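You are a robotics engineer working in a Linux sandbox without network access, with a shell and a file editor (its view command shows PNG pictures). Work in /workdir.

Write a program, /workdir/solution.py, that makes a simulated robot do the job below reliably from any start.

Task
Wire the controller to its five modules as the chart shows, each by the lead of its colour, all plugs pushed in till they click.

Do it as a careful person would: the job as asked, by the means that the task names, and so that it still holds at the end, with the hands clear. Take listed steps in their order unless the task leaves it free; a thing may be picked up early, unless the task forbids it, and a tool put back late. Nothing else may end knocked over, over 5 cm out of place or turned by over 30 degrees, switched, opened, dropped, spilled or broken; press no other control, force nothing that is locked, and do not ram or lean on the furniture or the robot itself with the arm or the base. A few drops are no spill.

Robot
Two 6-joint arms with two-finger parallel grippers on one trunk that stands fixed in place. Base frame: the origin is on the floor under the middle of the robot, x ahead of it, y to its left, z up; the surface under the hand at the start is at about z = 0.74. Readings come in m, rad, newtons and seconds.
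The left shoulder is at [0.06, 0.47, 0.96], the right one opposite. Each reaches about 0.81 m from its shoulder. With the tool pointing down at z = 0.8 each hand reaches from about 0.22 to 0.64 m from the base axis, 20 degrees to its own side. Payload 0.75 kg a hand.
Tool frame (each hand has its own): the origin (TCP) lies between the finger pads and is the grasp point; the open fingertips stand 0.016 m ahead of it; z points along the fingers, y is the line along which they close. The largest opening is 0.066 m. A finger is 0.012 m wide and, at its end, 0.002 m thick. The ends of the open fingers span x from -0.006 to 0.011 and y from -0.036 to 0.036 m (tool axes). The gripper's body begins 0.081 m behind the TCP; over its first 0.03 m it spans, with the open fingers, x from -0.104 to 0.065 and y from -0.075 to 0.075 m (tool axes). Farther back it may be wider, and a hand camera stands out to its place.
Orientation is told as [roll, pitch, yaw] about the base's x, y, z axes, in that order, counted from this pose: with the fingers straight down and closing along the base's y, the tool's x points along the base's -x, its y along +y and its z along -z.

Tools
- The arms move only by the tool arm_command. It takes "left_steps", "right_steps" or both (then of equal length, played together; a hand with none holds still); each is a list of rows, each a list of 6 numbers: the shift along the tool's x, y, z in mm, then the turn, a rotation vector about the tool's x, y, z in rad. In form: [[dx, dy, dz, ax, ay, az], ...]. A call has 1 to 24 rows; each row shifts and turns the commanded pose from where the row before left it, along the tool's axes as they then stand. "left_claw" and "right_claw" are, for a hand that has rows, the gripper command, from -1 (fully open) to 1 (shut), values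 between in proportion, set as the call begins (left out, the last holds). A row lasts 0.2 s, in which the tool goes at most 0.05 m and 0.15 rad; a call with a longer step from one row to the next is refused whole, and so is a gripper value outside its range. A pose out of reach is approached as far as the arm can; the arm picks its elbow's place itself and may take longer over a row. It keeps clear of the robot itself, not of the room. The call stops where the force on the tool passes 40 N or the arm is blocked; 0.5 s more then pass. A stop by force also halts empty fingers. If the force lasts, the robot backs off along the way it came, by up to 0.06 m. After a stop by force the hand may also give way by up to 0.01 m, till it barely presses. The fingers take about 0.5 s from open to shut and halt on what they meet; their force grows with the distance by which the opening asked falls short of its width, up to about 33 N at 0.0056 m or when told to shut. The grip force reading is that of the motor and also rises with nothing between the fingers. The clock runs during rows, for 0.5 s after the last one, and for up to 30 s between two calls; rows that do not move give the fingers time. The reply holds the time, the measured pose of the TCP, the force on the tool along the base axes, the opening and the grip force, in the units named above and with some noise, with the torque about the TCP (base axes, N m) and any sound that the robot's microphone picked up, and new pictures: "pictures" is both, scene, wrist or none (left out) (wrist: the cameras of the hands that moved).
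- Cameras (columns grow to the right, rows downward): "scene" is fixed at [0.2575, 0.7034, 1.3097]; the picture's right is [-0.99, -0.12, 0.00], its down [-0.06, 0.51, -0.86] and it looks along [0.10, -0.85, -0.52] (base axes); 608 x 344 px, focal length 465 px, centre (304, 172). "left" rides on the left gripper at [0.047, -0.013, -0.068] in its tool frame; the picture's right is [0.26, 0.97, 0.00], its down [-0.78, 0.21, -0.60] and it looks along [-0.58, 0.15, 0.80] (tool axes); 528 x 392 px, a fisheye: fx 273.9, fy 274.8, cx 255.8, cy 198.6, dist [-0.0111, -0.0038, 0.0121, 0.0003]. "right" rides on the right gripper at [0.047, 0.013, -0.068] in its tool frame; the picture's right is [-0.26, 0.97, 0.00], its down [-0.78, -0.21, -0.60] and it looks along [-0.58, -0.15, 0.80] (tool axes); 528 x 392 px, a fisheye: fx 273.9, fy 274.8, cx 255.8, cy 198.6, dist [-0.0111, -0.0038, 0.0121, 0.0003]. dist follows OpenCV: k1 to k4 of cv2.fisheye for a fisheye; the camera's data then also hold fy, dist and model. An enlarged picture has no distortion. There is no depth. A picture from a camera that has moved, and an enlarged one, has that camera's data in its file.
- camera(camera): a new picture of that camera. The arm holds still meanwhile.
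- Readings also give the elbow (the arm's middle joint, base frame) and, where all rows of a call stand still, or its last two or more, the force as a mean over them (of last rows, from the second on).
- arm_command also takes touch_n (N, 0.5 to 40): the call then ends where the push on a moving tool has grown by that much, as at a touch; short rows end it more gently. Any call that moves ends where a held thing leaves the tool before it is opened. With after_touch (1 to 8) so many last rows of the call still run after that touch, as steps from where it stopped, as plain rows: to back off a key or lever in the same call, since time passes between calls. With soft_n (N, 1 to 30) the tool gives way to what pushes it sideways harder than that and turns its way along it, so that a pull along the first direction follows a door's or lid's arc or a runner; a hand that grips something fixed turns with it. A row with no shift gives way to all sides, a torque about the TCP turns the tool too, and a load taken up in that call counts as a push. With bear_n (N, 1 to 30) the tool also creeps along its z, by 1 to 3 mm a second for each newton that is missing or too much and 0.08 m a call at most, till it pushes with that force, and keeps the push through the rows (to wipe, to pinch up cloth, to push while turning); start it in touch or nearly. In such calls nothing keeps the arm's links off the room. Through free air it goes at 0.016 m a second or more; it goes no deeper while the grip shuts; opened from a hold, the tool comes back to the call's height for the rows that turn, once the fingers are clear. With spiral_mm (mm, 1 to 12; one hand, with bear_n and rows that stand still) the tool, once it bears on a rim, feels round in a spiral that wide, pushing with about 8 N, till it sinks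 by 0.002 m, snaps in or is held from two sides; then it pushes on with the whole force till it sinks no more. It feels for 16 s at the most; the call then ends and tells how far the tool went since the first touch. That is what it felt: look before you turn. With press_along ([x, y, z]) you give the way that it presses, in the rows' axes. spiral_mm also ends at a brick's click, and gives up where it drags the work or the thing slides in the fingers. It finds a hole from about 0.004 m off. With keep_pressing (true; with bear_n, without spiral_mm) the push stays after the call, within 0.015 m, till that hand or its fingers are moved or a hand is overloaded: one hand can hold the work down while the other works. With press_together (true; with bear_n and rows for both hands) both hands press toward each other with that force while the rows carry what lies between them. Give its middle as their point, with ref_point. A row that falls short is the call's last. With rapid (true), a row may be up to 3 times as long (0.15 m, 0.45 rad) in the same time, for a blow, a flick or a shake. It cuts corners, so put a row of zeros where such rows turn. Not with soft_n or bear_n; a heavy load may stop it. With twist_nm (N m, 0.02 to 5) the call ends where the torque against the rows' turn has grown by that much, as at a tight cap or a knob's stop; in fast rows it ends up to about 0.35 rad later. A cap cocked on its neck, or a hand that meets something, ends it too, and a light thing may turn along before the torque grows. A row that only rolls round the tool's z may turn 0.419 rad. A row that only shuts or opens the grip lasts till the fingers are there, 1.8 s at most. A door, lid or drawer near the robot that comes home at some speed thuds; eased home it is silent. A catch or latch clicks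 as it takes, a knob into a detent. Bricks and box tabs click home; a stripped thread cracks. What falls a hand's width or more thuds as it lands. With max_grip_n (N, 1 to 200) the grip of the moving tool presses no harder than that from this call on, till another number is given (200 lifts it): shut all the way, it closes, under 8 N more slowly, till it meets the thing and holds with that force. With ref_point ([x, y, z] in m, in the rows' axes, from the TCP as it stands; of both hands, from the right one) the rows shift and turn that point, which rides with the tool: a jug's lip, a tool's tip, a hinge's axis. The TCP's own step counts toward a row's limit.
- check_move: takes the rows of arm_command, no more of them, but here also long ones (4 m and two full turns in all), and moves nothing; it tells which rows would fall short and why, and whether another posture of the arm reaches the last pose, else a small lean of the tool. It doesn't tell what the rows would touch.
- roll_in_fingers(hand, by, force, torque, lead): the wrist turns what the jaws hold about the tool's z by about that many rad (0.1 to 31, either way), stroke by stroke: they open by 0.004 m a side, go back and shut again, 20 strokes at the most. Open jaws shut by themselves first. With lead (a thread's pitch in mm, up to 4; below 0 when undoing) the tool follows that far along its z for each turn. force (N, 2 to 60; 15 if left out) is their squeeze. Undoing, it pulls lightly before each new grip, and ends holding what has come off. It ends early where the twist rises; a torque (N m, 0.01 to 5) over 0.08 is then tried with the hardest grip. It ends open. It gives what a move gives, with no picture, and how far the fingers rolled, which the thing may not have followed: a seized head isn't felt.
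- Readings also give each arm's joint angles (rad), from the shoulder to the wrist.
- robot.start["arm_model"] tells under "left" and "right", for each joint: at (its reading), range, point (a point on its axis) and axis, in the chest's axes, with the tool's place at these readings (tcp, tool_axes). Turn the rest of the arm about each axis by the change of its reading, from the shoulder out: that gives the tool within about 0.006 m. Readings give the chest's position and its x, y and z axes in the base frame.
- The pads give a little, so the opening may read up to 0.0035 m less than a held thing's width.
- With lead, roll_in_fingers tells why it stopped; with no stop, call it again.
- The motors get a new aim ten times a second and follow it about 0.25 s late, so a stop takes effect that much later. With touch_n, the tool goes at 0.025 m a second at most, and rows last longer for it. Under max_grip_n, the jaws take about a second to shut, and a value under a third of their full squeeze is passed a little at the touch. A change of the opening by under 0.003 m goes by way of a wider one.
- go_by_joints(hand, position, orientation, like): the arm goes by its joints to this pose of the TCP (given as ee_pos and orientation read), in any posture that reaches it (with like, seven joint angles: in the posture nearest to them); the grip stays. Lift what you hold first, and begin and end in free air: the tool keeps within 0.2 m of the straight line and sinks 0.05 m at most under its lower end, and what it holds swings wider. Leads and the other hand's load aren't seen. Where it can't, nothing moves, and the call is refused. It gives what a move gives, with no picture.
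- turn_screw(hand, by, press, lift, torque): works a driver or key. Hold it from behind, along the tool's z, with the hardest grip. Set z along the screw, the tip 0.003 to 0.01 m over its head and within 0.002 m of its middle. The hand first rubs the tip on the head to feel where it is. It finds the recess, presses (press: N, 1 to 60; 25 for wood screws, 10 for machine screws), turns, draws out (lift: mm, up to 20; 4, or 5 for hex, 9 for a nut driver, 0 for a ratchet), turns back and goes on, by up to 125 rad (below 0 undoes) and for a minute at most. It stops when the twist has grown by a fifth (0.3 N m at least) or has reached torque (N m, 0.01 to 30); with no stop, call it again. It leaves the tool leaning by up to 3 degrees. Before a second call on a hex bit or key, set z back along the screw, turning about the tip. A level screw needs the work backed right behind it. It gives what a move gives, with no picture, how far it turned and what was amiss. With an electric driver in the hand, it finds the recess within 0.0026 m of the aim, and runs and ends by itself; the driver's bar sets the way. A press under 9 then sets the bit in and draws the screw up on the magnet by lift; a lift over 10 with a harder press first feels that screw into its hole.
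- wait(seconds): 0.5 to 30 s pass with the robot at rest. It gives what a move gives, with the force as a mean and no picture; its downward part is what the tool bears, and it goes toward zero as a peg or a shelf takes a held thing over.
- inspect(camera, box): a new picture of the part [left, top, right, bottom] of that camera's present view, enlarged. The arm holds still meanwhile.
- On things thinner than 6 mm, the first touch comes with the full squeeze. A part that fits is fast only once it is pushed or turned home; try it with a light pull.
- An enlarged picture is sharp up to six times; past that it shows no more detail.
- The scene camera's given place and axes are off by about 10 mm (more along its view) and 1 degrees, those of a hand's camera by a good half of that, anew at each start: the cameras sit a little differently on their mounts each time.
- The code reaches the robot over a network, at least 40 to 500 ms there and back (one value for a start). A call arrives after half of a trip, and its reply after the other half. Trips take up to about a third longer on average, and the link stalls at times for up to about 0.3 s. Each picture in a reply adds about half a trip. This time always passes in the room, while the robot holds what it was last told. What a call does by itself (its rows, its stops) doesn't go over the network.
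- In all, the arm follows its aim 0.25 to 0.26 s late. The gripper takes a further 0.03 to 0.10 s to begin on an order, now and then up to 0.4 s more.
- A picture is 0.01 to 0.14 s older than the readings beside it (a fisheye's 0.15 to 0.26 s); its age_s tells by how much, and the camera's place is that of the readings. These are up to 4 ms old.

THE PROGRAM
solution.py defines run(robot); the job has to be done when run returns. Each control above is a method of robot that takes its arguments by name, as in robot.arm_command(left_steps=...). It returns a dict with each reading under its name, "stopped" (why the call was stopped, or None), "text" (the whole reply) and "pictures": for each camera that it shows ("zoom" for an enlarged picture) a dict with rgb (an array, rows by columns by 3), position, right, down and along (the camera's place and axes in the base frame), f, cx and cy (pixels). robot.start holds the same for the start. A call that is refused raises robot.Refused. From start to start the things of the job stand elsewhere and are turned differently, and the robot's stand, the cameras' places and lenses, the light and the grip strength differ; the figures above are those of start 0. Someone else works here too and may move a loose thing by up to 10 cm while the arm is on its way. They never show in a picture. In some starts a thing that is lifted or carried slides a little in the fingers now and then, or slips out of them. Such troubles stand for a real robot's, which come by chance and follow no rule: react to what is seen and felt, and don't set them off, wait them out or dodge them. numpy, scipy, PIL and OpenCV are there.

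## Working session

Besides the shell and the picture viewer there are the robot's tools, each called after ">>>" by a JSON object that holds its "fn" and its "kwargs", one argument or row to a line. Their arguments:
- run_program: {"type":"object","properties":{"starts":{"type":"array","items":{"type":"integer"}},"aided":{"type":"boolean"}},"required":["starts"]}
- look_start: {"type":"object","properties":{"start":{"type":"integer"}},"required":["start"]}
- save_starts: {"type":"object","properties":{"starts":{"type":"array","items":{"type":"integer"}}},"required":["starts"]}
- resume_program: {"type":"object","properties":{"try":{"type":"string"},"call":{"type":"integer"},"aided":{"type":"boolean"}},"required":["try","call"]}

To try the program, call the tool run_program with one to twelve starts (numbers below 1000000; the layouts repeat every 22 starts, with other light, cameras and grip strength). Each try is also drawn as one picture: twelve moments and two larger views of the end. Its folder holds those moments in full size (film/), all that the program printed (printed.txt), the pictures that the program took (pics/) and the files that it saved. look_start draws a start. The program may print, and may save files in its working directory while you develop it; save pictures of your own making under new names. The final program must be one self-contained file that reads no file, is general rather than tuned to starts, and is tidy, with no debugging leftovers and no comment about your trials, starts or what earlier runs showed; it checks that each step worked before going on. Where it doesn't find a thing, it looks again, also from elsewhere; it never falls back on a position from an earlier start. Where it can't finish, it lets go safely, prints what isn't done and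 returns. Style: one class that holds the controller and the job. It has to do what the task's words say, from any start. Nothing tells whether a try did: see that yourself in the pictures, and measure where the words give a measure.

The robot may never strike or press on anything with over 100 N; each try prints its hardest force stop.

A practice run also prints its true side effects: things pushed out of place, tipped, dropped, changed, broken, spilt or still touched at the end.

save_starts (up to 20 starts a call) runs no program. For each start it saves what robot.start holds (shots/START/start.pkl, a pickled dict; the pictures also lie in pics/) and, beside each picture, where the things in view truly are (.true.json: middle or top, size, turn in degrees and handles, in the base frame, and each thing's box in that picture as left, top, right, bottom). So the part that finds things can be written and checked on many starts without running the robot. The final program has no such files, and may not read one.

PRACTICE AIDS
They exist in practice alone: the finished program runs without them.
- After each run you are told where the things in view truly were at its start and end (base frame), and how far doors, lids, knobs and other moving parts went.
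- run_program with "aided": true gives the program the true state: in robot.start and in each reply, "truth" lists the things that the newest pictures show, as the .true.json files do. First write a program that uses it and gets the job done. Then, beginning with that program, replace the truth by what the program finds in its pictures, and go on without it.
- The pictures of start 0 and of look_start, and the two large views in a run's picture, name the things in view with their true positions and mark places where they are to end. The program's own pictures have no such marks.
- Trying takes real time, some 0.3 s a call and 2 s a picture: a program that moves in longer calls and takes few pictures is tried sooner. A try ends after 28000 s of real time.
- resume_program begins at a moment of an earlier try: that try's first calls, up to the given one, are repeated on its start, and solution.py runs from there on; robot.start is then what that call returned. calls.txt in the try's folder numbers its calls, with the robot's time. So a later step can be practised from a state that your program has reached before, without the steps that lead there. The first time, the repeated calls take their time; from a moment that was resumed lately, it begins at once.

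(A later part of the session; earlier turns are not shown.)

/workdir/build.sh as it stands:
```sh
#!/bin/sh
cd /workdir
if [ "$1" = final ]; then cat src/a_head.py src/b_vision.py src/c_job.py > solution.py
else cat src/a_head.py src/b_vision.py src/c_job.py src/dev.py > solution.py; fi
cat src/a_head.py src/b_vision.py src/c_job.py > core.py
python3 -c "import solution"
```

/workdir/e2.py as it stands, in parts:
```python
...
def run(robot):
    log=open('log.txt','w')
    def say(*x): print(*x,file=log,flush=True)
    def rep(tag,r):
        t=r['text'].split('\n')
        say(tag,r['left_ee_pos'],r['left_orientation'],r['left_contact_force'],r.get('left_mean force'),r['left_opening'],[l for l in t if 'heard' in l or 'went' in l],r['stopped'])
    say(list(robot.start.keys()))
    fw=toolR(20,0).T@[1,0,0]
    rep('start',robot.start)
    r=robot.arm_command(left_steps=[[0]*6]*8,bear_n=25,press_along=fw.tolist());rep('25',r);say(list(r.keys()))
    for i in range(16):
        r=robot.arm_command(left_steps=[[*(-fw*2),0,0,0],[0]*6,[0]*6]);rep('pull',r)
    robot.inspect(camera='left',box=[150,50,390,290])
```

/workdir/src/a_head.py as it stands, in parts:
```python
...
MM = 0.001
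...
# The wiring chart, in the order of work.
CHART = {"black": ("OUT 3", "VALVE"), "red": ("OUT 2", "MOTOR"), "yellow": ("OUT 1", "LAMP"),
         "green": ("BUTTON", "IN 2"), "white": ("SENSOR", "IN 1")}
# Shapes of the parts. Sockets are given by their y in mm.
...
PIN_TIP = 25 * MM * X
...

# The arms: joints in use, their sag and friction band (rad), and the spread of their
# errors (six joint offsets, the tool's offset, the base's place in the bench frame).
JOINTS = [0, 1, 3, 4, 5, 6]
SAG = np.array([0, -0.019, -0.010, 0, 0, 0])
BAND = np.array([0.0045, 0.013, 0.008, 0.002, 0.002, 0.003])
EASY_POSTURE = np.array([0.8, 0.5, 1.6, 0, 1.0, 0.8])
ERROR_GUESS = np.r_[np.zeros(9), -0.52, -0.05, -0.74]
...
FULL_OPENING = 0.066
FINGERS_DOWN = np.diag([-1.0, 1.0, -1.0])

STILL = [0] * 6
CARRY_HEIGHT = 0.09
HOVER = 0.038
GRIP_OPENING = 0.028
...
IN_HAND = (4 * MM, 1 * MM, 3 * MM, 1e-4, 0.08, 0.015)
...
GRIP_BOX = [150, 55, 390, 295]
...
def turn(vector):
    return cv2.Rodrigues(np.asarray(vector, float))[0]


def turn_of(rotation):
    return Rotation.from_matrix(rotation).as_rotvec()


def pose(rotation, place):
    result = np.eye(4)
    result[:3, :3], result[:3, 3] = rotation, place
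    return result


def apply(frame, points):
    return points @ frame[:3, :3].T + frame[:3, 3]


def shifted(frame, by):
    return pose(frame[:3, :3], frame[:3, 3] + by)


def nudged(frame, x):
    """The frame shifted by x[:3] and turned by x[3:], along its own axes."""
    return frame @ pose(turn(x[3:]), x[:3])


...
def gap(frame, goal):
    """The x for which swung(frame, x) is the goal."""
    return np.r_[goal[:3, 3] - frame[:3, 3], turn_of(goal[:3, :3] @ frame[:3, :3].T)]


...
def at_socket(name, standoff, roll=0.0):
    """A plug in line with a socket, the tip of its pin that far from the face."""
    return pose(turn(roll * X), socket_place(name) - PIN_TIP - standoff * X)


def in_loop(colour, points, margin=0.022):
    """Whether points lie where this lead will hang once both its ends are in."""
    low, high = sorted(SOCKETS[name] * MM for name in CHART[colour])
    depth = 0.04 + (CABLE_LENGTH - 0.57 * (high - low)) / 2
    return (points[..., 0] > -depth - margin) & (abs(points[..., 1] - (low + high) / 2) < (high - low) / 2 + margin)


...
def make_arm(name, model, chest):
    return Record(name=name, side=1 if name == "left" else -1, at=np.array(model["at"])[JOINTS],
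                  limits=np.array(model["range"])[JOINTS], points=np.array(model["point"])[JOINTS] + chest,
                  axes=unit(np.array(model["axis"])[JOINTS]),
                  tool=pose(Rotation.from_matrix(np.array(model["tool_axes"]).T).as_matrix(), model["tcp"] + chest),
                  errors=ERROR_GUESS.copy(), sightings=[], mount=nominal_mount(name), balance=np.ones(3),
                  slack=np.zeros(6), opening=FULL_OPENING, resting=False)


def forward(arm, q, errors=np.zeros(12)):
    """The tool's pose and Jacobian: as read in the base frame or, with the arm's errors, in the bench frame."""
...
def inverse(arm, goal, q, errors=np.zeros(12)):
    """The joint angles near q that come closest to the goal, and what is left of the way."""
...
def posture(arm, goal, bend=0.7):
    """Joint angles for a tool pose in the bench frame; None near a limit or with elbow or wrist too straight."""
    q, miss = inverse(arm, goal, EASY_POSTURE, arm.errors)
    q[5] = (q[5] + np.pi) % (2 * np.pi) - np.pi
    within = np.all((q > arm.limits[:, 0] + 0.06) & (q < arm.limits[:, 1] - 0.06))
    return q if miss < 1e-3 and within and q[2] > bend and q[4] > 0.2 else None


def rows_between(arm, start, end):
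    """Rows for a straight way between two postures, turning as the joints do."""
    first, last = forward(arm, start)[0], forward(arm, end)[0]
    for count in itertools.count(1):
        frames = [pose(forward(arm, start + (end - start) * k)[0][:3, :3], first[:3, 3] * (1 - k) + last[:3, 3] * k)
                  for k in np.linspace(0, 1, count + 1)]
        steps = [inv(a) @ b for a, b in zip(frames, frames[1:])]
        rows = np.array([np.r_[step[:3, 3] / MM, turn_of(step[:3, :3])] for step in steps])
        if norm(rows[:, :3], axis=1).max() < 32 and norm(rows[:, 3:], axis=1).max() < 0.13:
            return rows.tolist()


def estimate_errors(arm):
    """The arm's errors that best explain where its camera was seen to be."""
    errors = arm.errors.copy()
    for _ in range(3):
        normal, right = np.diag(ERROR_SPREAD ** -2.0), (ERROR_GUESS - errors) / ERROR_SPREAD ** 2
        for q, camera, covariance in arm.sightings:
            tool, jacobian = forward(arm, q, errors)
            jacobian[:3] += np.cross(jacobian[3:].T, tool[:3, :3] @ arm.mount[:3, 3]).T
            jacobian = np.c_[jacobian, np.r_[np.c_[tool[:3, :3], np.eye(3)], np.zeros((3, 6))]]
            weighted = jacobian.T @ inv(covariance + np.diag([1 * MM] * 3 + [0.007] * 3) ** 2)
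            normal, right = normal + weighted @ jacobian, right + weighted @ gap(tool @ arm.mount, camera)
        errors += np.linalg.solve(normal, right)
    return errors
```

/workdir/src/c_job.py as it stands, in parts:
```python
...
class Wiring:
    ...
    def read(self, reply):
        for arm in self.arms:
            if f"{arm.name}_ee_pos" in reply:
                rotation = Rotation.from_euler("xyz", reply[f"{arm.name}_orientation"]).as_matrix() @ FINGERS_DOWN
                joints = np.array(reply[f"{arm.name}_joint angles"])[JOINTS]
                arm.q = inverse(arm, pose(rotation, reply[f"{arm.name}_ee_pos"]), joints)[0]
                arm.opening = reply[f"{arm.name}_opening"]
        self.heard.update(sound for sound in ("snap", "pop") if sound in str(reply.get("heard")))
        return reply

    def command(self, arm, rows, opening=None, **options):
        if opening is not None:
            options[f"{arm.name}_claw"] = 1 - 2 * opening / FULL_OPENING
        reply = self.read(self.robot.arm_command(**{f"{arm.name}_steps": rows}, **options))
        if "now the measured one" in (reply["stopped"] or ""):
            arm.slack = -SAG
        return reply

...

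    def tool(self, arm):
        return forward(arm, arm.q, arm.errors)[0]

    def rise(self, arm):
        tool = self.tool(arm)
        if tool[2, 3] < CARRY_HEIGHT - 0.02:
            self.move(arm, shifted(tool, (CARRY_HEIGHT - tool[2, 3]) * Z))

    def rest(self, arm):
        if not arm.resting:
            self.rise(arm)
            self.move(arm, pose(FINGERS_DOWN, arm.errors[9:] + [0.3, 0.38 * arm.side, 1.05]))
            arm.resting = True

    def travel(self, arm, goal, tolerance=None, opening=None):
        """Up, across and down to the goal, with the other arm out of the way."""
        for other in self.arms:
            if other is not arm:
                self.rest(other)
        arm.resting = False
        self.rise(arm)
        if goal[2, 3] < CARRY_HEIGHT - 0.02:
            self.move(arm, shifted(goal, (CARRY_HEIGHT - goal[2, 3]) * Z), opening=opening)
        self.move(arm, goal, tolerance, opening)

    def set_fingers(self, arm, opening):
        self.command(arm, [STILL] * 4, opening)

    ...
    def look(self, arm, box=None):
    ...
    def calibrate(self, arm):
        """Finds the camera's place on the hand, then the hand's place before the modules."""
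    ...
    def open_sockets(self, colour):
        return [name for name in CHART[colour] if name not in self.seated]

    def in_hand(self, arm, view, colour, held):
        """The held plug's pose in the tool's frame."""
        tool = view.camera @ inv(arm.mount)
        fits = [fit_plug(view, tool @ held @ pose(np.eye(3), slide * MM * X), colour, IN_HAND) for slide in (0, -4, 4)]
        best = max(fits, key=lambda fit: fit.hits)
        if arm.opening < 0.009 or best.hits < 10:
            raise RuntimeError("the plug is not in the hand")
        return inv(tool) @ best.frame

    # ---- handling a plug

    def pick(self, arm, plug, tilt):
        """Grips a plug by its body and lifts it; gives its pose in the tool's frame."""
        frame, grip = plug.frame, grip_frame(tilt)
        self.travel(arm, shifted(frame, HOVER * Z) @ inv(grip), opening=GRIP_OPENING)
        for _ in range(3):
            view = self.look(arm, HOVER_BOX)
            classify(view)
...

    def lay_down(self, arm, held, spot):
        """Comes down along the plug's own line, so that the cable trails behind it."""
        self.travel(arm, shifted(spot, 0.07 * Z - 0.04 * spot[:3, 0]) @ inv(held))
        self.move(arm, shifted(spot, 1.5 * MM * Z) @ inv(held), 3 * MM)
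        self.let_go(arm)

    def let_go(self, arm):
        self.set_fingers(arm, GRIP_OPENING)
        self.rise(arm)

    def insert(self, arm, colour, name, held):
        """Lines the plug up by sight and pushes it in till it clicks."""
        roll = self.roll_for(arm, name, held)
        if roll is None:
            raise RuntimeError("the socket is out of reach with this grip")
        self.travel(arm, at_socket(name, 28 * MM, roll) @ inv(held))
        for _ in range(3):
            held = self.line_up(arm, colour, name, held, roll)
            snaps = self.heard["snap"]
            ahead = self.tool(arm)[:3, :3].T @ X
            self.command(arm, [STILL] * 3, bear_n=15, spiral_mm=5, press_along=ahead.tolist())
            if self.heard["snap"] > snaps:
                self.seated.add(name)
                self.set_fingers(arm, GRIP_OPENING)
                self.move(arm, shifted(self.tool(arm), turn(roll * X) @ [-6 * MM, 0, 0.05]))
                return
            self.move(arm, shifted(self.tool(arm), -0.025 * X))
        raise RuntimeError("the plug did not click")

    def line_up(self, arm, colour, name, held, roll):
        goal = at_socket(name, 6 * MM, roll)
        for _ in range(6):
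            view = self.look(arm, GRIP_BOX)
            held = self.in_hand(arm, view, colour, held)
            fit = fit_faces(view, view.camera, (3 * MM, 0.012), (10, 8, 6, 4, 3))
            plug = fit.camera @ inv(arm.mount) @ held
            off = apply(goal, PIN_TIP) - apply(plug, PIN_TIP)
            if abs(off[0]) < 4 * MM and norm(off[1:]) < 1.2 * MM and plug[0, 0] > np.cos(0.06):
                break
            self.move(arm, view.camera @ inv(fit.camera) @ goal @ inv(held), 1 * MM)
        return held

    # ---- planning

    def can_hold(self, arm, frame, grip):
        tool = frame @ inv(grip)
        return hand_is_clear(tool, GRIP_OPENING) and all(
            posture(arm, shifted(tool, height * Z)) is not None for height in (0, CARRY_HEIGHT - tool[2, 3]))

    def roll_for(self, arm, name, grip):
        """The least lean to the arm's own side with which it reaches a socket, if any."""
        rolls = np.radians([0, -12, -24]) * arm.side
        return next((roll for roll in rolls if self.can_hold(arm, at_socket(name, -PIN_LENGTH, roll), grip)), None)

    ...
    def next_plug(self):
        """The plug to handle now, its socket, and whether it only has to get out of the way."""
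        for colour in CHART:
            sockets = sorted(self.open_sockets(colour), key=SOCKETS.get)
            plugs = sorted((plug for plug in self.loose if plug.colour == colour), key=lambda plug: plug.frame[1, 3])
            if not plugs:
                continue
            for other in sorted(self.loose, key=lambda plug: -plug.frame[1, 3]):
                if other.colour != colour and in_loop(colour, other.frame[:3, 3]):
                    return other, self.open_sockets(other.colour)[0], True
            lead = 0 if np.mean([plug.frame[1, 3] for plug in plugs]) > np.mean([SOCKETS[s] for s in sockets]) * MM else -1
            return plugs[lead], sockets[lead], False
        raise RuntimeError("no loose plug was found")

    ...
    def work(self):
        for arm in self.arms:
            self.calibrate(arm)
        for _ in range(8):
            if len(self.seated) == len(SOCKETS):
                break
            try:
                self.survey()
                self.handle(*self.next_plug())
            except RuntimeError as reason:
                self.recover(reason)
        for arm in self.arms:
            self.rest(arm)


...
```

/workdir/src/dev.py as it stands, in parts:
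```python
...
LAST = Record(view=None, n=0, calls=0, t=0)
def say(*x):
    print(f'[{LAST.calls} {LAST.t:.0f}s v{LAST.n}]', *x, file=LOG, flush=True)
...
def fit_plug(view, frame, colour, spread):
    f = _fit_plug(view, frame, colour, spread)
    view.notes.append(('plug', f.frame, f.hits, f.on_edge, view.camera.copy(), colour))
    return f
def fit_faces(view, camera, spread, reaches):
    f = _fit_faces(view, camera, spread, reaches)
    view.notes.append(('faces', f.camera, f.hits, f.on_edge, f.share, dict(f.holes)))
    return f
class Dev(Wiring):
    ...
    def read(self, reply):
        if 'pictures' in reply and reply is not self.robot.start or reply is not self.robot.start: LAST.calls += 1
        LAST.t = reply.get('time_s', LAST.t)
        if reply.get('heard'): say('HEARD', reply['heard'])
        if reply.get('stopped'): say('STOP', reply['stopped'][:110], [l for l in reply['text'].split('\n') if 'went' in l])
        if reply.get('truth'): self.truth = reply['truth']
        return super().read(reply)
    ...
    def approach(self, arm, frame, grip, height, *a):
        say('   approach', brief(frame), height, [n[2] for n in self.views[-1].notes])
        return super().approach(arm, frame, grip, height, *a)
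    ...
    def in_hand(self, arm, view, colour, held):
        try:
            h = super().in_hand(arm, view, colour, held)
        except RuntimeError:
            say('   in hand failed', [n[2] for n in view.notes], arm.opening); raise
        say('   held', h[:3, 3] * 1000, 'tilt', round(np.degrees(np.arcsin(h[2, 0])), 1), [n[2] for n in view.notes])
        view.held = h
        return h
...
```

View /workdir/tmp/m.png

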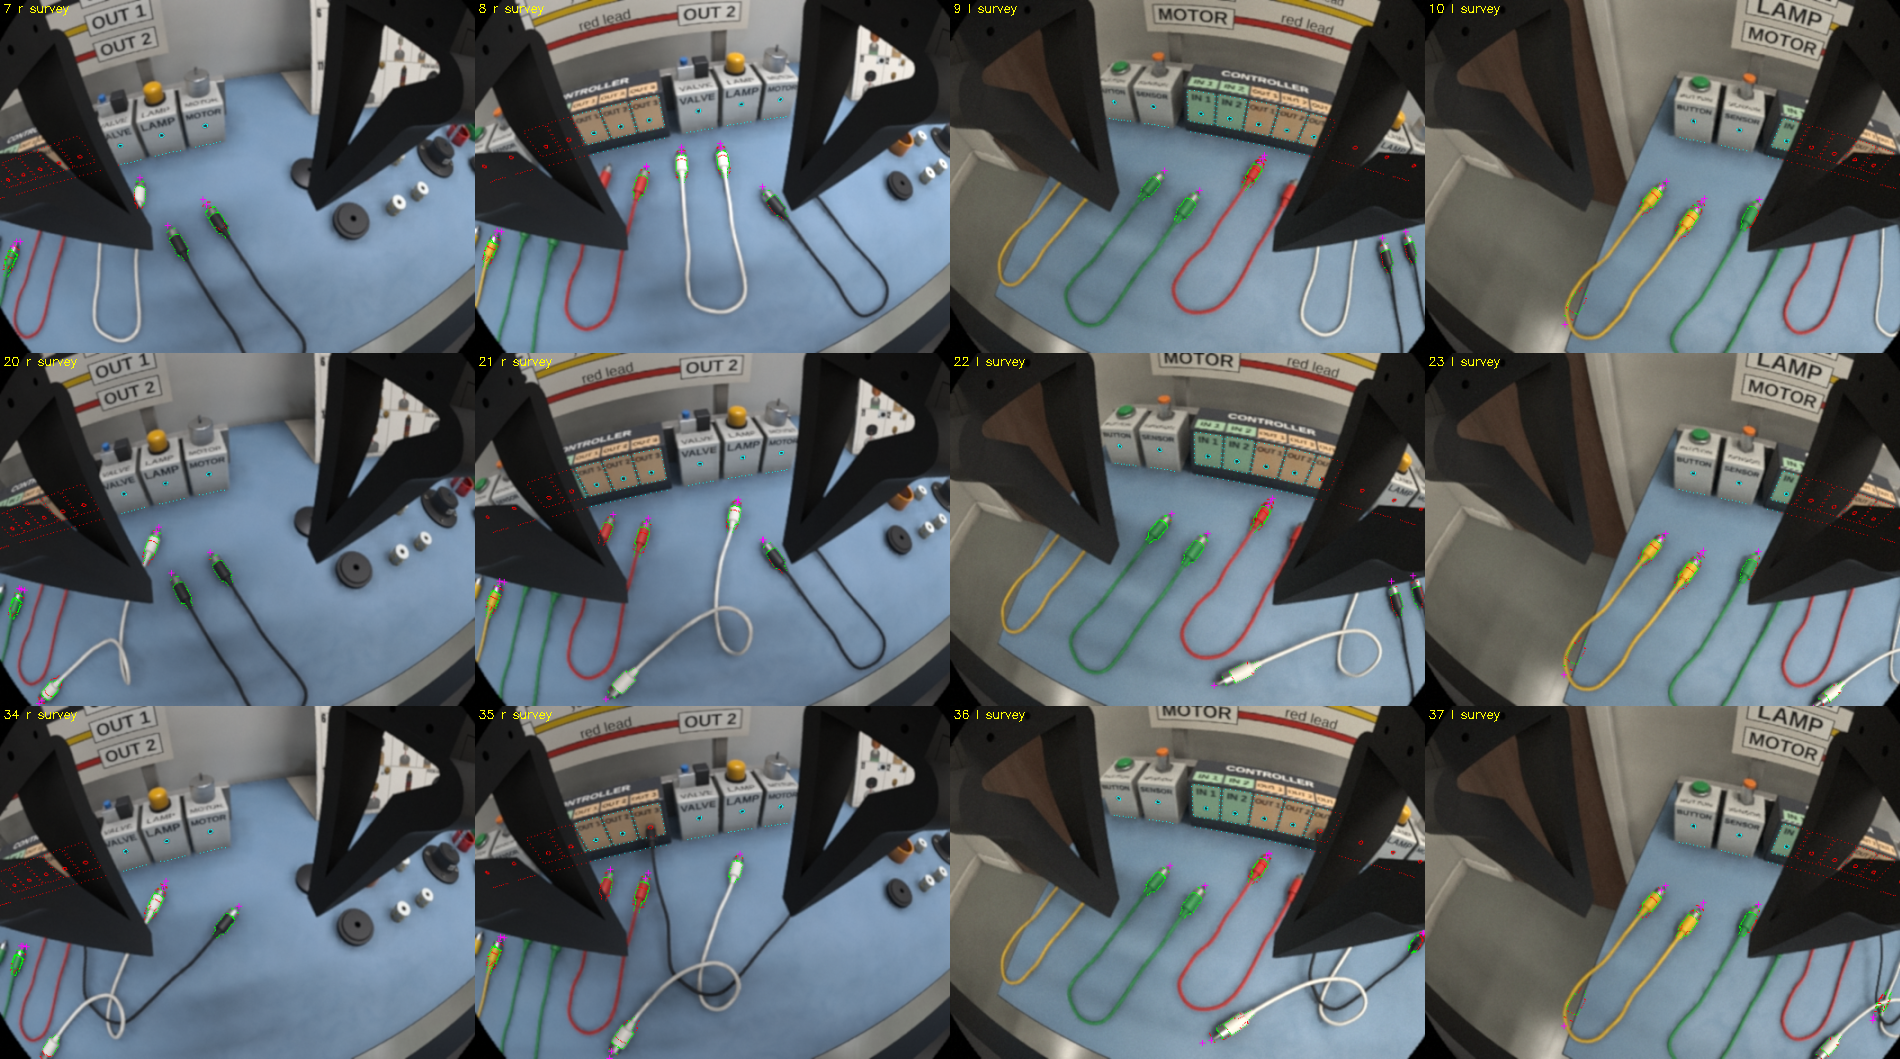

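```bash
cd /workdir && python3 - <<'E'
s=open('src/a_head.py').read()
s=s.replace('''SAG = np.array([0, -0.019, -0.010, 0, 0, 0])
BAND = np.array([0.0045, 0.013, 0.008, 0.002, 0.002, 0.003])
''','''STIFFNESS = np.array([45, 260, 230, 80, 40, 10])
''').replace("# The arms: joints in use, their sag and friction band (rad), and the spread of their","# The arms: joints in use, their stiffness (N m per rad), and the spread of their")
s=s.replace("slack=np.zeros(6), opening","opening")
a=s.index('def rows_between');b=s.index('def estimate_errors')
s=s[:a]+'''def friction(arm, q):
    """How far each joint sags, and how far its command must lead beyond that for it to turn (rad)."""
    reach = norm((forward(arm, q)[0][:3, 3] - arm.points[0])[:2])
    return (np.array([0, -41.5 * reach, -8.5, -2, 0, 0]) / 1000,
            np.array([5.2, 25.5 * reach, 14 * reach, 2.8, 2.2, 5]) / 1000)


def rows_between(arm, start, end, pace=FAST):
    """Rows no longer than pace for a straight way between two postures, turning as the joints do."""
    first, last = forward(arm, start)[0], forward(arm, end)[0]
    for count in itertools.count(int(norm(gap(first, last)[:3]) / pace) + 1):
        frames = [pose(forward(arm, start + (end - start) * k)[0][:3, :3], first[:3, 3] * (1 - k) + last[:3, 3] * k)
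                  for k in np.linspace(0, 1, count + 1)]
        steps = [inv(a) @ b for a, b in zip(frames, frames[1:])]
        rows = np.array([np.r_[step[:3, 3] / MM, turn_of(step[:3, :3])] for step in steps])
        if norm(rows[:, 3:], axis=1).max() < min(0.14, 15 * pace):
            return rows.tolist()


'''+s[b:]
s=s.replace("STILL = [0] * 6\n","STILL = [0] * 6\nFAST, STEADY, SLOW = 45 * MM, 20 * MM, 4 * MM\n")
s=s.replace('''CHART = {"black": ("OUT 3", "VALVE"), "red": ("OUT 2", "MOTOR"), "yellow": ("OUT 1", "LAMP"),
         "green": ("BUTTON", "IN 2"), "white": ("SENSOR", "IN 1")}''','''CHART = {"white": ("SENSOR", "IN 1"), "black": ("OUT 3", "VALVE"), "red": ("OUT 2", "MOTOR"),
         "yellow": ("OUT 1", "LAMP"), "green": ("BUTTON", "IN 2")}''')
open('src/a_head.py','w').write(s)

s=open('src/c_job.py').read()
a=s.index('    def command(');b=s.index('    def tool(')
s=s[:a]+'''    def command(self, arm, rows, opening=None):
        claw = {} if opening is None else {f"{arm.name}_claw": 1 - 2 * opening / FULL_OPENING}
        for first in range(0, len(rows), 24):
            reply = self.read(self.robot.arm_command(**{f"{arm.name}_steps": rows[first:first + 24]}, **claw))
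            if reply["stopped"]:
                arm.aim = arm.q
                raise RuntimeError(reply["stopped"])

    def glide(self, arm, goal, pace, least=0.0, opening=None, load=0.0):
        """One straight move of the tool; each joint that has to turn first takes up its friction."""
        target, miss = inverse(arm, goal, arm.q, arm.errors)
        if miss > 3 * MM or np.any(np.clip(target, *arm.limits.T) != target):
            target = posture(arm, goal, bend=0.2)
        if target is None:
            raise RuntimeError("a pose is out of reach")
        levers = norm(forward(arm, arm.q)[1][:3], axis=0) + 0.03
        sense = np.sign(target - arm.q) * (abs(target - arm.q) * levers > least)
        sag, band = friction(arm, arm.q)
        lead = (arm.aim - arm.q - sag) / band
        lead = np.where(sense, sense * np.clip(lead * sense, 0.9, 1.5), np.clip(lead, -1, 1))
        start = arm.aim if np.any(load) else arm.q + sag + lead * band
        sag, band = friction(arm, target)
        end = np.where(sense, target, arm.q) + sag + lead * band + load
        rows = rows_between(arm, arm.aim, start) + rows_between(arm, start, end, pace) + [STILL]
        arm.aim = end
        self.command(arm, rows, opening)

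    def move(self, arm, goal, tolerance=None, opening=None):
        """Takes the tool to a pose in the bench frame; with a tolerance, slowly and till it is there."""
        if not tolerance:
            self.glide(arm, goal, STEADY if arm.opening < 0.02 else FAST, opening=opening)
            return
        for _ in range(4):
            self.glide(arm, goal, SLOW, 0.3 * tolerance, opening)
            left = gap(self.tool(arm), goal)
            if norm(left[:3]) < tolerance and norm(left[3:]) < 0.02:
                return

    def relax(self, arm):
        """Takes all push off the hand."""
        aim, arm.aim = arm.aim, arm.q + friction(arm, arm.q)[0]
        self.command(arm, rows_between(arm, aim, arm.aim, STEADY))

'''+s[b:]
a=s.index('    def rest(');b=s.index('    def travel(')
s=s[:a]+'''    def rest(self, arm):
        """Parks the arm high at its own side, which also makes its commanded pose exactly known."""
        if not arm.resting:
            self.rise(arm)
            place = [0.3, 0.38 * arm.side, 1.05]
            arm.aim = inverse(arm, pose(FINGERS_DOWN, place), EASY_POSTURE)[0]
            self.read(self.robot.go_by_joints(hand=arm.name, position=place, orientation=[0, 0, 0],
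                                              like=np.insert(arm.aim, 2, 0).tolist()))
            arm.resting = True

'''+s[b:]
s=s.replace('''        for arm in self.arms:
            self.calibrate(arm)
''','''        for arm in self.arms:
            self.rest(arm)
        for arm in self.arms:
            self.calibrate(arm)
''')
a=s.index('    def in_hand(');b=s.index('    # ---- handling')
s=s[:a]+'''    def in_hand(self, arm, view, colour, held):
        """The held plug's pose in the tool's frame."""
        tool = view.camera @ inv(arm.mount)
        fits = [fit_plug(view, nudged(tool @ held, np.array([x * MM, 0, z * MM, 0, pitch, 0])), colour, IN_HAND)
                for x, z, pitch in ((0, 0, 0), (4, 0, 0), (-4, 0, 0), (0, -5, 0), (0, 0, 0.25), (0, 0, -0.25))]
        best = max(fits, key=lambda fit: fit.hits + 2 * (fit is fits[0]))
        if arm.opening < 0.009 or best.hits < 18:
            raise RuntimeError("the plug does not sit in the fingers as it should")
        return inv(tool) @ best.frame

'''+s[b:]
a=s.index('    def insert(');b=s.index('    # ---- planning')
s=s[:a]+'''    def insert(self, arm, colour, name, held):
        """Lines the plug up by sight and pushes it in till it clicks."""
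        roll = self.roll_for(arm, name, held)
        if roll is None:
            raise RuntimeError("the socket is out of reach with this grip")
        self.travel(arm, at_socket(name, 25 * MM, roll) @ inv(held))
        for aside, above in ((0.5, 0), (0.5, 0), (1, 1.2), (1, -1.2), (-1, 0)):
            goal = shifted(at_socket(name, 4 * MM, roll), np.array([0, aside * arm.side, above]) * MM)
            held, lined_up = self.line_up(arm, colour, goal, held)
            if self.push(arm, held, lined_up):
                self.seated.add(name)
                self.set_fingers(arm, GRIP_OPENING)
                self.glide(arm, shifted(self.tool(arm), turn(roll * X) @ [-4 * MM, 0, 0.03]), 2 * SLOW)
                return
            self.glide(arm, shifted(lined_up, -8 * MM * X), SLOW)
        raise RuntimeError("the plug did not click")

    def line_up(self, arm, colour, goal, held):
        """Brings the held plug to the goal; gives its pose in the hand, and the tool's pose that goes with the goal."""
        for _ in range(6):
            view = self.look(arm, GRIP_BOX)
            held = self.in_hand(arm, view, colour, held)
            fit = fit_faces(view, view.camera, (3 * MM, 0.012), (10, 8, 6, 4, 3))
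            tool = view.camera @ inv(fit.camera) @ goal @ inv(held)
            off = apply(tool @ held, PIN_TIP) - apply(self.tool(arm) @ held, PIN_TIP)
            if abs(off[0]) < 2.5 * MM and norm(off[1:]) < 1.2 * MM and norm(gap(self.tool(arm), tool)[3:]) < 0.05:
                break
            self.move(arm, tool, 1 * MM)
        return held, tool

    def push(self, arm, held, lined_up):
        """Enters the hole and presses harder step by step; tells whether the plug clicked."""
        snaps, tip = self.heard["snap"], apply(held, PIN_TIP)
        wrench = np.r_[X, np.cross(lined_up[:3, :3] @ tip, X)]
        yielding = forward(arm, arm.q)[1].T @ wrench / STIFFNESS
        for depth, force in ((4, 0), (9, 4), (11, 10), (11, 16), (11, 22)):
            load = np.clip(force * yielding * [0.5, 1, 1, 1, 1, 1], -0.1, 0.1)
            load[0] = np.clip(load[0], -0.06, 0.06)
            self.glide(arm, shifted(lined_up, (4 + depth) * MM * X), 2 * SLOW if force else SLOW / 2, load=load)
            drift = apply(self.tool(arm), tip) - apply(lined_up, tip)
            if self.heard["snap"] > snaps or norm(drift[1:]) > 5 * MM:
                break
        self.relax(arm)
        return self.heard["snap"] > snaps

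'''+s[b:]
s=s.replace('''            for other in sorted(self.loose, key=lambda plug: -plug.frame[1, 3]):
                if other.colour != colour and in_loop(colour, other.frame[:3, 3]):
                    return other, self.open_sockets(other.colour)[0], True
''','')
s=s.replace("range(8):","range(16):")
s=s.replace('''                self.let_go(arm)

    def work''','''                self.let_go(arm)
                self.rest(arm)

    def work''')
open('src/c_job.py','w').write(s)

s=open('src/dev.py').read()
a=s.index('    def line_up(');b=s.index('    def lay_down')
s=s[:a]+'''    def line_up(self, arm, colour, goal, held):
        n = LAST.n
        h = super().line_up(arm, colour, goal, held)
        for v in self.views[n - LAST.n:]:
            f = v.notes[-1]
            say('   line', v.tag[:-8], 'tip', (apply(f[1] @ inv(arm.mount) @ v.held, PIN_TIP) - apply(goal, PIN_TIP)) * 1000, 'corr', gap(v.camera, f[1])[:3] * 1000, f[2], round(f[4], 2), 'held', v.held[:3, 3] * 1000, round(np.degrees(np.arcsin(v.held[2, 0]))), max(n[2] for n in v.notes[:-1]))
        return h
    def push(self, arm, held, lined_up):
        self.pushing = held, lined_up
        try: return super().push(arm, held, lined_up)
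        finally: self.pushing = None
    pushing = None
    def command(self, arm, rows, opening=None):
        super().command(arm, rows, opening)
        if self.pushing:
            held, lined = self.pushing
            say('   push', (apply(self.tool(arm) @ held, PIN_TIP) - apply(lined @ held, PIN_TIP) - 0.004 * X) * 1000, np.degrees(gap(lined, self.tool(arm))[3:]), 'F', LAST.reply[arm.name + '_contact_force'])
'''+s[b:]
s=s.replace("        LAST.t = reply","        LAST.reply = reply\n        LAST.t = reply")
s=s.replace("        say('   held', h[:3, 3] * 1000, 'tilt', round(np.degrees(np.arcsin(h[2, 0])), 1), [n[2] for n in view.notes])","        if 'pick' in view.tag: say('   held', h[:3, 3] * 1000, 'tilt', round(np.degrees(np.arcsin(h[2, 0])), 1), [int(n[2]) for n in view.notes])")
s=s.replace("height, [n[2] for n in self.views[-1].notes]","round(height * 1000), max(n[2] for n in self.views[-1].notes)").replace("[n[2] for n in view.notes]","[int(n[2]) for n in view.notes]")
open('src/dev.py','w').write(s)
E
sh build.sh
```

```text
(no output)
```

>>> {"fn": "run_program", "kwargs": {
  "starts": [18,3,7,12,0,9]
}}

```text
start 18: the program ran to its end; ended at 808 s after 535 calls; force stops 1, the hardest at 40 N; side effects: none; picture: runs/015_start18/film.png
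truly, at the start (base frame, m): green lead middle [0.303, 0.22, 0.743]; green plug middle [0.418, 0.209, 0.747], turned -109.0 degrees; green plug middle [0.4, 0.157, 0.747], turned -109.0 degrees; white lead middle [0.353, -0.033, 0.743]; white plug middle [0.467, -0.022, 0.747], turned -98.0 degrees; white plug middle [0.46, -0.075, 0.747], turned -98.0 degrees; black lead middle [0.282, -0.177, 0.743]; black plug middle [0.38, -0.118, 0.747], turned -72.0 degrees; black plug middle [0.397, -0.169, 0.747], turned -72.0 degrees; yellow lead middle [0.3, 0.345, 0.743]; yellow plug middle [0.414, 0.331, 0.747], turned -110.0 degrees; yellow plug middle [0.396, 0.28, 0.747], turned -110.0 degrees; red lead middle [0.355, 0.101, 0.743]; red plug middle [0.469, 0.085, 0.747], turned -112.0 degrees; red plug middle [0.449, 0.034, 0.747], turned -112.0 degrees; top cover middle [0.433, -0.305, 0.747], turned -90.0 degrees
truly, at the end (base frame, m): green lead middle [0.36, 0.266, 0.752]; green plug middle [0.508, 0.305, 0.782], turned -90.0 degrees; green plug middle [0.4, 0.155, 0.748], turned -116.0 degrees; white lead middle [0.409, 0.241, 0.764]; white plug middle [0.506, 0.24, 0.781], turned -90.0 degrees; white plug middle [0.507, 0.17, 0.782], turned -89.0 degrees; black lead middle [0.397, -0.101, 0.757]; black plug middle [0.506, 0.009, 0.782], turned -87.0 degrees; black plug middle [0.431, -0.14, 0.747], turned -29.0 degrees; yellow lead middle [0.41, -0.013, 0.764]; yellow plug middle [0.507, 0.09, 0.783], turned -86.0 degrees; yellow plug middle [0.507, -0.12, 0.782], turned -91.0 degrees; red lead middle [0.415, -0.066, 0.767]; red plug middle [0.508, 0.05, 0.782], turned -89.0 degrees; red plug middle [0.508, -0.182, 0.782], turned -91.0 degrees; lamp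 core middle [0.343, -0.405, 0.752], turned -90.0 degrees
seated 9 {'snap': 9, 'pop': 1} 1232s

start 3: the program ran to its end; ended at 831 s after 506 calls; force stops 0; side effects: none; picture: runs/015_start3/film.png
truly, at the start (base frame, m): green lead middle [0.334, 0.046, 0.743]; green plug middle [0.44, 0.09, 0.747], turned -81.0 degrees; green plug middle [0.448, 0.036, 0.747], turned -81.0 degrees; white lead middle [0.325, -0.121, 0.744]; white plug middle [0.441, -0.104, 0.747], turned -95.0 degrees; white plug middle [0.431, -0.155, 0.747], turned -97.0 degrees; black lead middle [0.327, -0.196, 0.746]; black plug middle [0.435, -0.235, 0.747], turned -124.0 degrees; black plug middle [0.406, -0.279, 0.747], turned -125.0 degrees; yellow lead middle [0.275, 0.164, 0.743]; yellow plug middle [0.387, 0.189, 0.747], turned -91.0 degrees; yellow plug middle [0.386, 0.135, 0.747], turned -91.0 degrees; red lead middle [0.276, -0.042, 0.743]; red plug middle [0.383, -0.001, 0.747], turned -83.0 degrees; red plug middle [0.39, -0.055, 0.747], turned -83.0 degrees; divider disc middle [0.348, -0.43, 0.747], turned -90.0 degrees
truly, at the end (base frame, m): green lead middle [0.333, 0.051, 0.743]; green plug middle [0.44, 0.09, 0.747], turned -81.0 degrees; green plug middle [0.446, 0.045, 0.748], turned -89.0 degrees; white lead middle [0.459, 0.031, 0.78]; white plug middle [0.506, 0.139, 0.782], turned -86.0 degrees; white plug middle [0.506, 0.069, 0.782], turned -86.0 degrees; black lead middle [0.449, -0.086, 0.774]; black plug middle [0.507, -0.158, 0.781], turned -92.0 degrees; yellow lead middle [0.295, 0.09, 0.744]; yellow plug middle [0.389, 0.188, 0.748], turned -78.0 degrees; yellow plug middle [0.393, -0.03, 0.747], turned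 -133.0 degrees; red lead middle [0.415, -0.165, 0.762]; red plug middle [0.508, -0.05, 0.782], turned -90.0 degrees; red plug middle [0.508, -0.282, 0.782], turned -90.0 degrees; divider disc middle [0.348, -0.43, 0.747], turned -90.0 degrees; lamp core middle [0.343, -0.505, 0.752], turned -90.0 degrees
seated 6 {'snap': 6} 1382s

start 7: the program ran to its end; ended at 1024 s after 736 calls; force stops 0; side effects: none; picture: runs/015_start7/film.png
truly, at the start (base frame, m): green lead middle [0.358, 0.079, 0.743]; green plug middle [0.455, 0.142, 0.747], turned -71.0 degrees; green plug middle [0.473, 0.091, 0.747], turned -71.0 degrees; white lead middle [0.353, -0.097, 0.743]; white plug middle [0.466, -0.071, 0.747], turned -88.0 degrees; white plug middle [0.463, -0.119, 0.747], turned -97.0 degrees; black lead middle [0.345, -0.156, 0.744]; black plug middle [0.455, -0.189, 0.747], turned -114.0 degrees; black plug middle [0.43, -0.231, 0.747], turned -120.0 degrees; yellow lead middle [0.296, 0.163, 0.743]; yellow plug middle [0.369, 0.252, 0.747], turned -53.0 degrees; yellow plug middle [0.401, 0.208, 0.747], turned -53.0 degrees; red lead middle [0.328, -0.008, 0.743]; red plug middle [0.441, 0.017, 0.747], turned -91.0 degrees; red plug middle [0.439, -0.037, 0.747], turned -91.0 degrees; top cover middle [0.433, -0.355, 0.747], turned -90.0 degrees
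truly, at the end (base frame, m): green lead middle [0.389, 0.179, 0.751]; green plug middle [0.507, 0.255, 0.78], turned -90.0 degrees; green plug middle [0.479, 0.089, 0.748], turned -103.0 degrees; white lead middle [0.4, 0.171, 0.76]; white plug middle [0.507, 0.19, 0.781], turned -90.0 degrees; white plug middle [0.507, 0.12, 0.781], turned -89.0 degrees; black lead middle [0.431, -0.138, 0.771]; black plug middle [0.506, -0.041, 0.782], turned -87.0 degrees; black plug middle [0.506, -0.109, 0.782], turned -87.0 degrees; yellow lead middle [0.41, -0.065, 0.763]; yellow plug middle [0.507, 0.04, 0.78], turned -91.0 degrees; yellow plug middle [0.508, -0.17, 0.782], turned -90.0 degrees; red lead middle [0.415, -0.115, 0.76]; red plug middle [0.507, 0.0, 0.781], turned -91.0 degrees; red plug middle [0.507, -0.232, 0.781], turned -90.0 degrees; divider disc middle [0.348, -0.38, 0.747], turned -90.0 degrees
seated 9 {'snap': 9} 1893s

start 12: the program ran to its end; ended at 2077 s after 1250 calls; force stops 0; side effects: none; picture: runs/015_start12/film.png
truly, at the start (base frame, m): green lead middle [0.28, 0.081, 0.743]; green plug middle [0.394, 0.097, 0.747], turned -96.0 degrees; green plug middle [0.388, 0.043, 0.747], turned -96.0 degrees; white lead middle [0.277, -0.102, 0.745]; white plug middle [0.389, -0.125, 0.747], turned -114.0 degrees; white plug middle [0.366, -0.174, 0.747], turned -115.0 degrees; black lead middle [0.355, -0.323, 0.743]; black plug middle [0.443, -0.249, 0.747], turned -64.0 degrees; black plug middle [0.467, -0.298, 0.747], turned -64.0 degrees; yellow lead middle [0.304, 0.231, 0.743]; yellow plug middle [0.412, 0.189, 0.747], turned -125.0 degrees; yellow plug middle [0.38, 0.145, 0.747], turned -125.0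 degrees; red lead middle [0.357, -0.078, 0.743]; red plug middle [0.459, -0.026, 0.747], turned -76.0 degrees; red plug middle [0.472, -0.078, 0.747], turned -76.0 degrees; divider disc middle [0.348, -0.43, 0.747], turned -90.0 degrees
truly, at the end (base frame, m): green lead middle [0.28, 0.081, 0.743]; green plug middle [0.394, 0.097, 0.747], turned -95.0 degrees; green plug middle [0.388, 0.043, 0.747], turned -96.0 degrees; white lead middle [0.397, 0.106, 0.762]; white plug middle [0.507, 0.14, 0.781], turned -90.0 degrees; white plug middle [0.508, 0.07, 0.781], turned -89.0 degrees; black lead middle [0.363, -0.093, 0.753]; black plug middle [0.507, -0.09, 0.781], turned -89.0 degrees; black plug middle [0.414, -0.163, 0.747], turned -90.0 degrees; yellow lead middle [0.304, 0.231, 0.743]; yellow plug middle [0.412, 0.189, 0.747], turned -125.0 degrees; yellow plug middle [0.379, 0.145, 0.748], turned -125.0 degrees; red lead middle [0.374, -0.066, 0.747]; red plug middle [0.446, 0.003, 0.748], turned 148.0 degrees; red plug middle [0.46, -0.043, 0.748], turned 39.0 degrees; divider disc middle [0.348, -0.43, 0.747], turned -90.0 degrees
seated 3 {'snap': 3} 3290s

start 0: the program ran to its end; ended at 859 s after 445 calls; force stops 0; side effects: none; picture: runs/015_start0/film.png
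truly, at the start (base frame, m): green lead middle [0.272, 0.111, 0.743]; green plug middle [0.382, 0.143, 0.747], turned -87.0 degrees; green plug middle [0.385, 0.089, 0.747], turned -87.0 degrees; white lead middle [0.28, -0.12, 0.745]; white plug middle [0.392, -0.094, 0.747], turned -86.0 degrees; white plug middle [0.391, -0.147, 0.747], turned -91.0 degrees; black lead middle [0.352, -0.089, 0.744]; black plug middle [0.465, -0.058, 0.747], turned -87.0 degrees; black plug middle [0.463, -0.113, 0.747], turned -88.0 degrees; yellow lead middle [0.37, 0.191, 0.743]; yellow plug middle [0.478, 0.167, 0.747], turned -109.0 degrees; yellow plug middle [0.461, 0.116, 0.747], turned -109.0 degrees; red lead middle [0.333, -0.039, 0.744]; red plug middle [0.411, 0.047, 0.747], turned -58.0 degrees; red plug middle [0.441, 0.0, 0.747], turned -57.0 degrees; top cover middle [0.433, -0.355, 0.747], turned -90.0 degrees
truly, at the end (base frame, m): green lead middle [0.272, 0.111, 0.743]; green plug middle [0.382, 0.144, 0.748], turned -87.0 degrees; green plug middle [0.385, 0.089, 0.747], turned -87.0 degrees; white lead middle [0.367, 0.192, 0.756]; white plug middle [0.507, 0.19, 0.781], turned -89.0 degrees; white plug middle [0.42, 0.112, 0.749], turned -102.0 degrees; black lead middle [0.352, -0.087, 0.744]; black plug middle [0.464, -0.058, 0.747], turned -87.0 degrees; black plug middle [0.463, -0.113, 0.748], turned -92.0 degrees; yellow lead middle [0.37, 0.191, 0.743]; yellow plug middle [0.478, 0.167, 0.747], turned -109.0 degrees; yellow plug middle [0.461, 0.117, 0.748], turned -110.0 degrees; red lead middle [0.333, -0.038, 0.744]; red plug middle [0.412, 0.046, 0.748], turned -57.0 degrees; red plug middle [0.441, -0.001, 0.748], turned -57.0 degrees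; divider disc middle [0.348, -0.38, 0.747], turned -90.0 degrees
seated 1 {'snap': 1} 1136s

start 9: the program ran to its end; ended at 890 s after 622 calls; force stops 0; side effects: none; picture: runs/015_start9/film.png
truly, at the start (base frame, m): green lead middle [0.384, 0.214, 0.743]; green plug middle [0.497, 0.196, 0.747], turned -113.0 degrees; green plug middle [0.476, 0.146, 0.747], turned -113.0 degrees; white lead middle [0.299, 0.004, 0.743]; white plug middle [0.413, -0.011, 0.747], turned -111.0 degrees; white plug middle [0.393, -0.062, 0.747], turned -111.0 degrees; black lead middle [0.266, -0.141, 0.743]; black plug middle [0.377, -0.11, 0.747], turned -88.0 degrees; black plug middle [0.379, -0.164, 0.747], turned -88.0 degrees; yellow lead middle [0.282, 0.26, 0.744]; yellow plug middle [0.395, 0.279, 0.747], turned -94.0 degrees; yellow plug middle [0.392, 0.225, 0.748], turned -94.0 degrees; red lead middle [0.353, 0.095, 0.743]; red plug middle [0.467, 0.096, 0.747], turned -103.0 degrees; red plug middle [0.455, 0.043, 0.747], turned -103.0 degrees; top cover middle [0.433, -0.305, 0.747], turned -90.0 degrees
truly, at the end (base frame, m): green lead middle [0.421, 0.205, 0.765]; green plug middle [0.508, 0.305, 0.782], turned -89.0 degrees; green plug middle [0.508, 0.13, 0.781], turned -89.0 degrees; white lead middle [0.429, 0.16, 0.772]; white plug middle [0.507, 0.241, 0.782], turned 86.0 degrees; white plug middle [0.482, 0.176, 0.748], turned -79.0 degrees; black lead middle [0.398, -0.023, 0.759]; black plug middle [0.507, 0.01, 0.781], turned -90.0 degrees; yellow lead middle [0.414, 0.004, 0.765]; yellow plug middle [0.508, 0.091, 0.782], turned -92.0 degrees; red lead middle [0.415, -0.067, 0.761]; red plug middle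 [0.508, 0.05, 0.781], turned -90.0 degrees; lamp core middle [0.343, -0.405, 0.752], turned -90.0 degrees; divider disc middle [0.348, -0.33, 0.747], turned -90.0 degrees; lamp core middle [0.348, -0.465, 0.752], turned -90.0 degrees; orange lens middle [0.423, -0.39, 0.755], turned -90.0 degrees
seated 10 {'snap': 10, 'pop': 1} 1413s
```

```bash
cd /workdir; for d in runs/015_start*; do echo $d; grep -a "SETBACK\|END\|STOP\|pop" $d/log.txt | cut -c1-170; done
```

```text
runs/015_start0
[113 211s v33] SETBACK the plug does not sit in the fingers as it should
[139 261s v40] SETBACK the plug does not sit in the fingers as it should
[163 309s v47] SETBACK the plug does not sit in the fingers as it should
[190 361s v54] SETBACK the plug does not sit in the fingers as it should
[215 410s v61] SETBACK the plug does not sit in the fingers as it should
[244 467s v69] SETBACK the plug does not sit in the fingers as it should
[269 516s v76] SETBACK the plug does not sit in the fingers as it should
[294 564s v83] SETBACK the plug does not sit in the fingers as it should
[318 611s v90] SETBACK the plug does not sit in the fingers as it should
[342 659s v97] SETBACK the plug does not sit in the fingers as it should
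[367 707s v104] SETBACK the plug does not sit in the fingers as it should
[391 754s v111] SETBACK the plug does not sit in the fingers as it should
[415 801s v118] SETBACK the plug does not sit in the fingers as it should
[440 849s v125] SETBACK the plug does not sit in the fingers as it should
[445 859s v125] END ['SENSOR'] {'snap': 1} 1136s real, 156s cpu
runs/015_start12
[41 76s v15] SETBACK the plug does not sit in the fingers as it should
[93 177s v30] SETBACK the plug is out of reach
[117 226s v38] SETBACK the plug does not sit in the fingers as it should
[277 488s v79] SETBACK the plug did not click
[304 538s v86] SETBACK the plug does not sit in the fingers as it should
[404 703s v109] SETBACK the plug did not click
[567 965s v141] SETBACK the plug does not sit in the fingers as it should
[694 1166s v171] SETBACK the plug did not click
[786 1318s v195] SETBACK the plug did not click
[919 1526s v228] SETBACK the plug did not click
[1083 1799s v267] SETBACK the plug did not click
[1161 1930s v285] SETBACK the plug did not click
[1245 2067s v305] SETBACK the plug did not click
[1250 2077s v305] END ['IN 1', 'OUT 3', 'SENSOR'] {'snap': 3} 3290s real, 204s cpu
runs/015_start18
[204 312s v59] SETBACK the plug does not sit in the fingers as it should
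[209 320s v59] HEARD pop
[229 350s v66] SETBACK the plug does not sit in the fingers as it should
[254 388s v73] SETBACK the plug does not sit in the fingers as it should
[298 454s v84] SETBACK the plug does not sit in the fingers as it should
[434 663s v122] STOP stopped in row 5 (right hand): the force on the tool passed its limit at 40 N (the readings are from after the []
[434 663s v122] SETBACK stopped in row 5 (right hand): the force on the tool passed its limit at 40 N (the readings are from after the stop); the commanded pose is now th
[535 808s v149] END ['BUTTON', 'IN 1', 'LAMP', 'MOTOR', 'OUT 1', 'OUT 2', 'OUT 3', 'SENSOR', 'VALVE'] {'snap': 9, 'pop': 1} 1232s real, 90s cpu
runs/015_start3
[303 512s v88] SETBACK the fingers did not close on the plug alone
[336 564s v97] SETBACK the plug does not sit in the fingers as it should
[359 602s v103] SETBACK the fingers did not close on the plug alone
[382 638s v110] SETBACK the fingers did not close on the plug alone
[404 673s v116] SETBACK the fingers did not close on the plug alone
[425 706s v122] SETBACK the fingers did not close on the plug alone
[506 831s v142] END ['IN 1', 'MOTOR', 'OUT 2', 'OUT 3', 'SENSOR', 'VALVE'] {'snap': 6} 1382s real, 110s cpu
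runs/015_start7
[105 157s v31] SETBACK the plug does not sit in the fingers as it should
[135 206s v39] SETBACK the plug does not sit in the fingers as it should
[437 615s v106] SETBACK the plug did not click
[484 680s v119] SETBACK the plug is out of reach
[632 886s v160] SETBACK the plug does not sit in the fingers as it should
[736 1024s v184] END ['BUTTON', 'IN 1', 'LAMP', 'MOTOR', 'OUT 1', 'OUT 2', 'OUT 3', 'SENSOR', 'VALVE'] {'snap': 9} 1893s real, 106s cpu
runs/015_start9
[50 73s v17] SETBACK the plug does not sit in the fingers as it should
[74 113s v25] SETBACK the plug is not where it was seen
[96 149s v33] SETBACK the plug is not where it was seen
[118 186s v41] SETBACK the plug is not where it was seen
[605 867s v168] HEARD pop
[622 890s v171] END ['BUTTON', 'IN 1', 'IN 2', 'LAMP', 'MOTOR', 'OUT 1', 'OUT 2', 'OUT 3', 'SENSOR', 'VALVE'] {'snap': 10, 'pop': 1} 1413s real, 106s cpu
```

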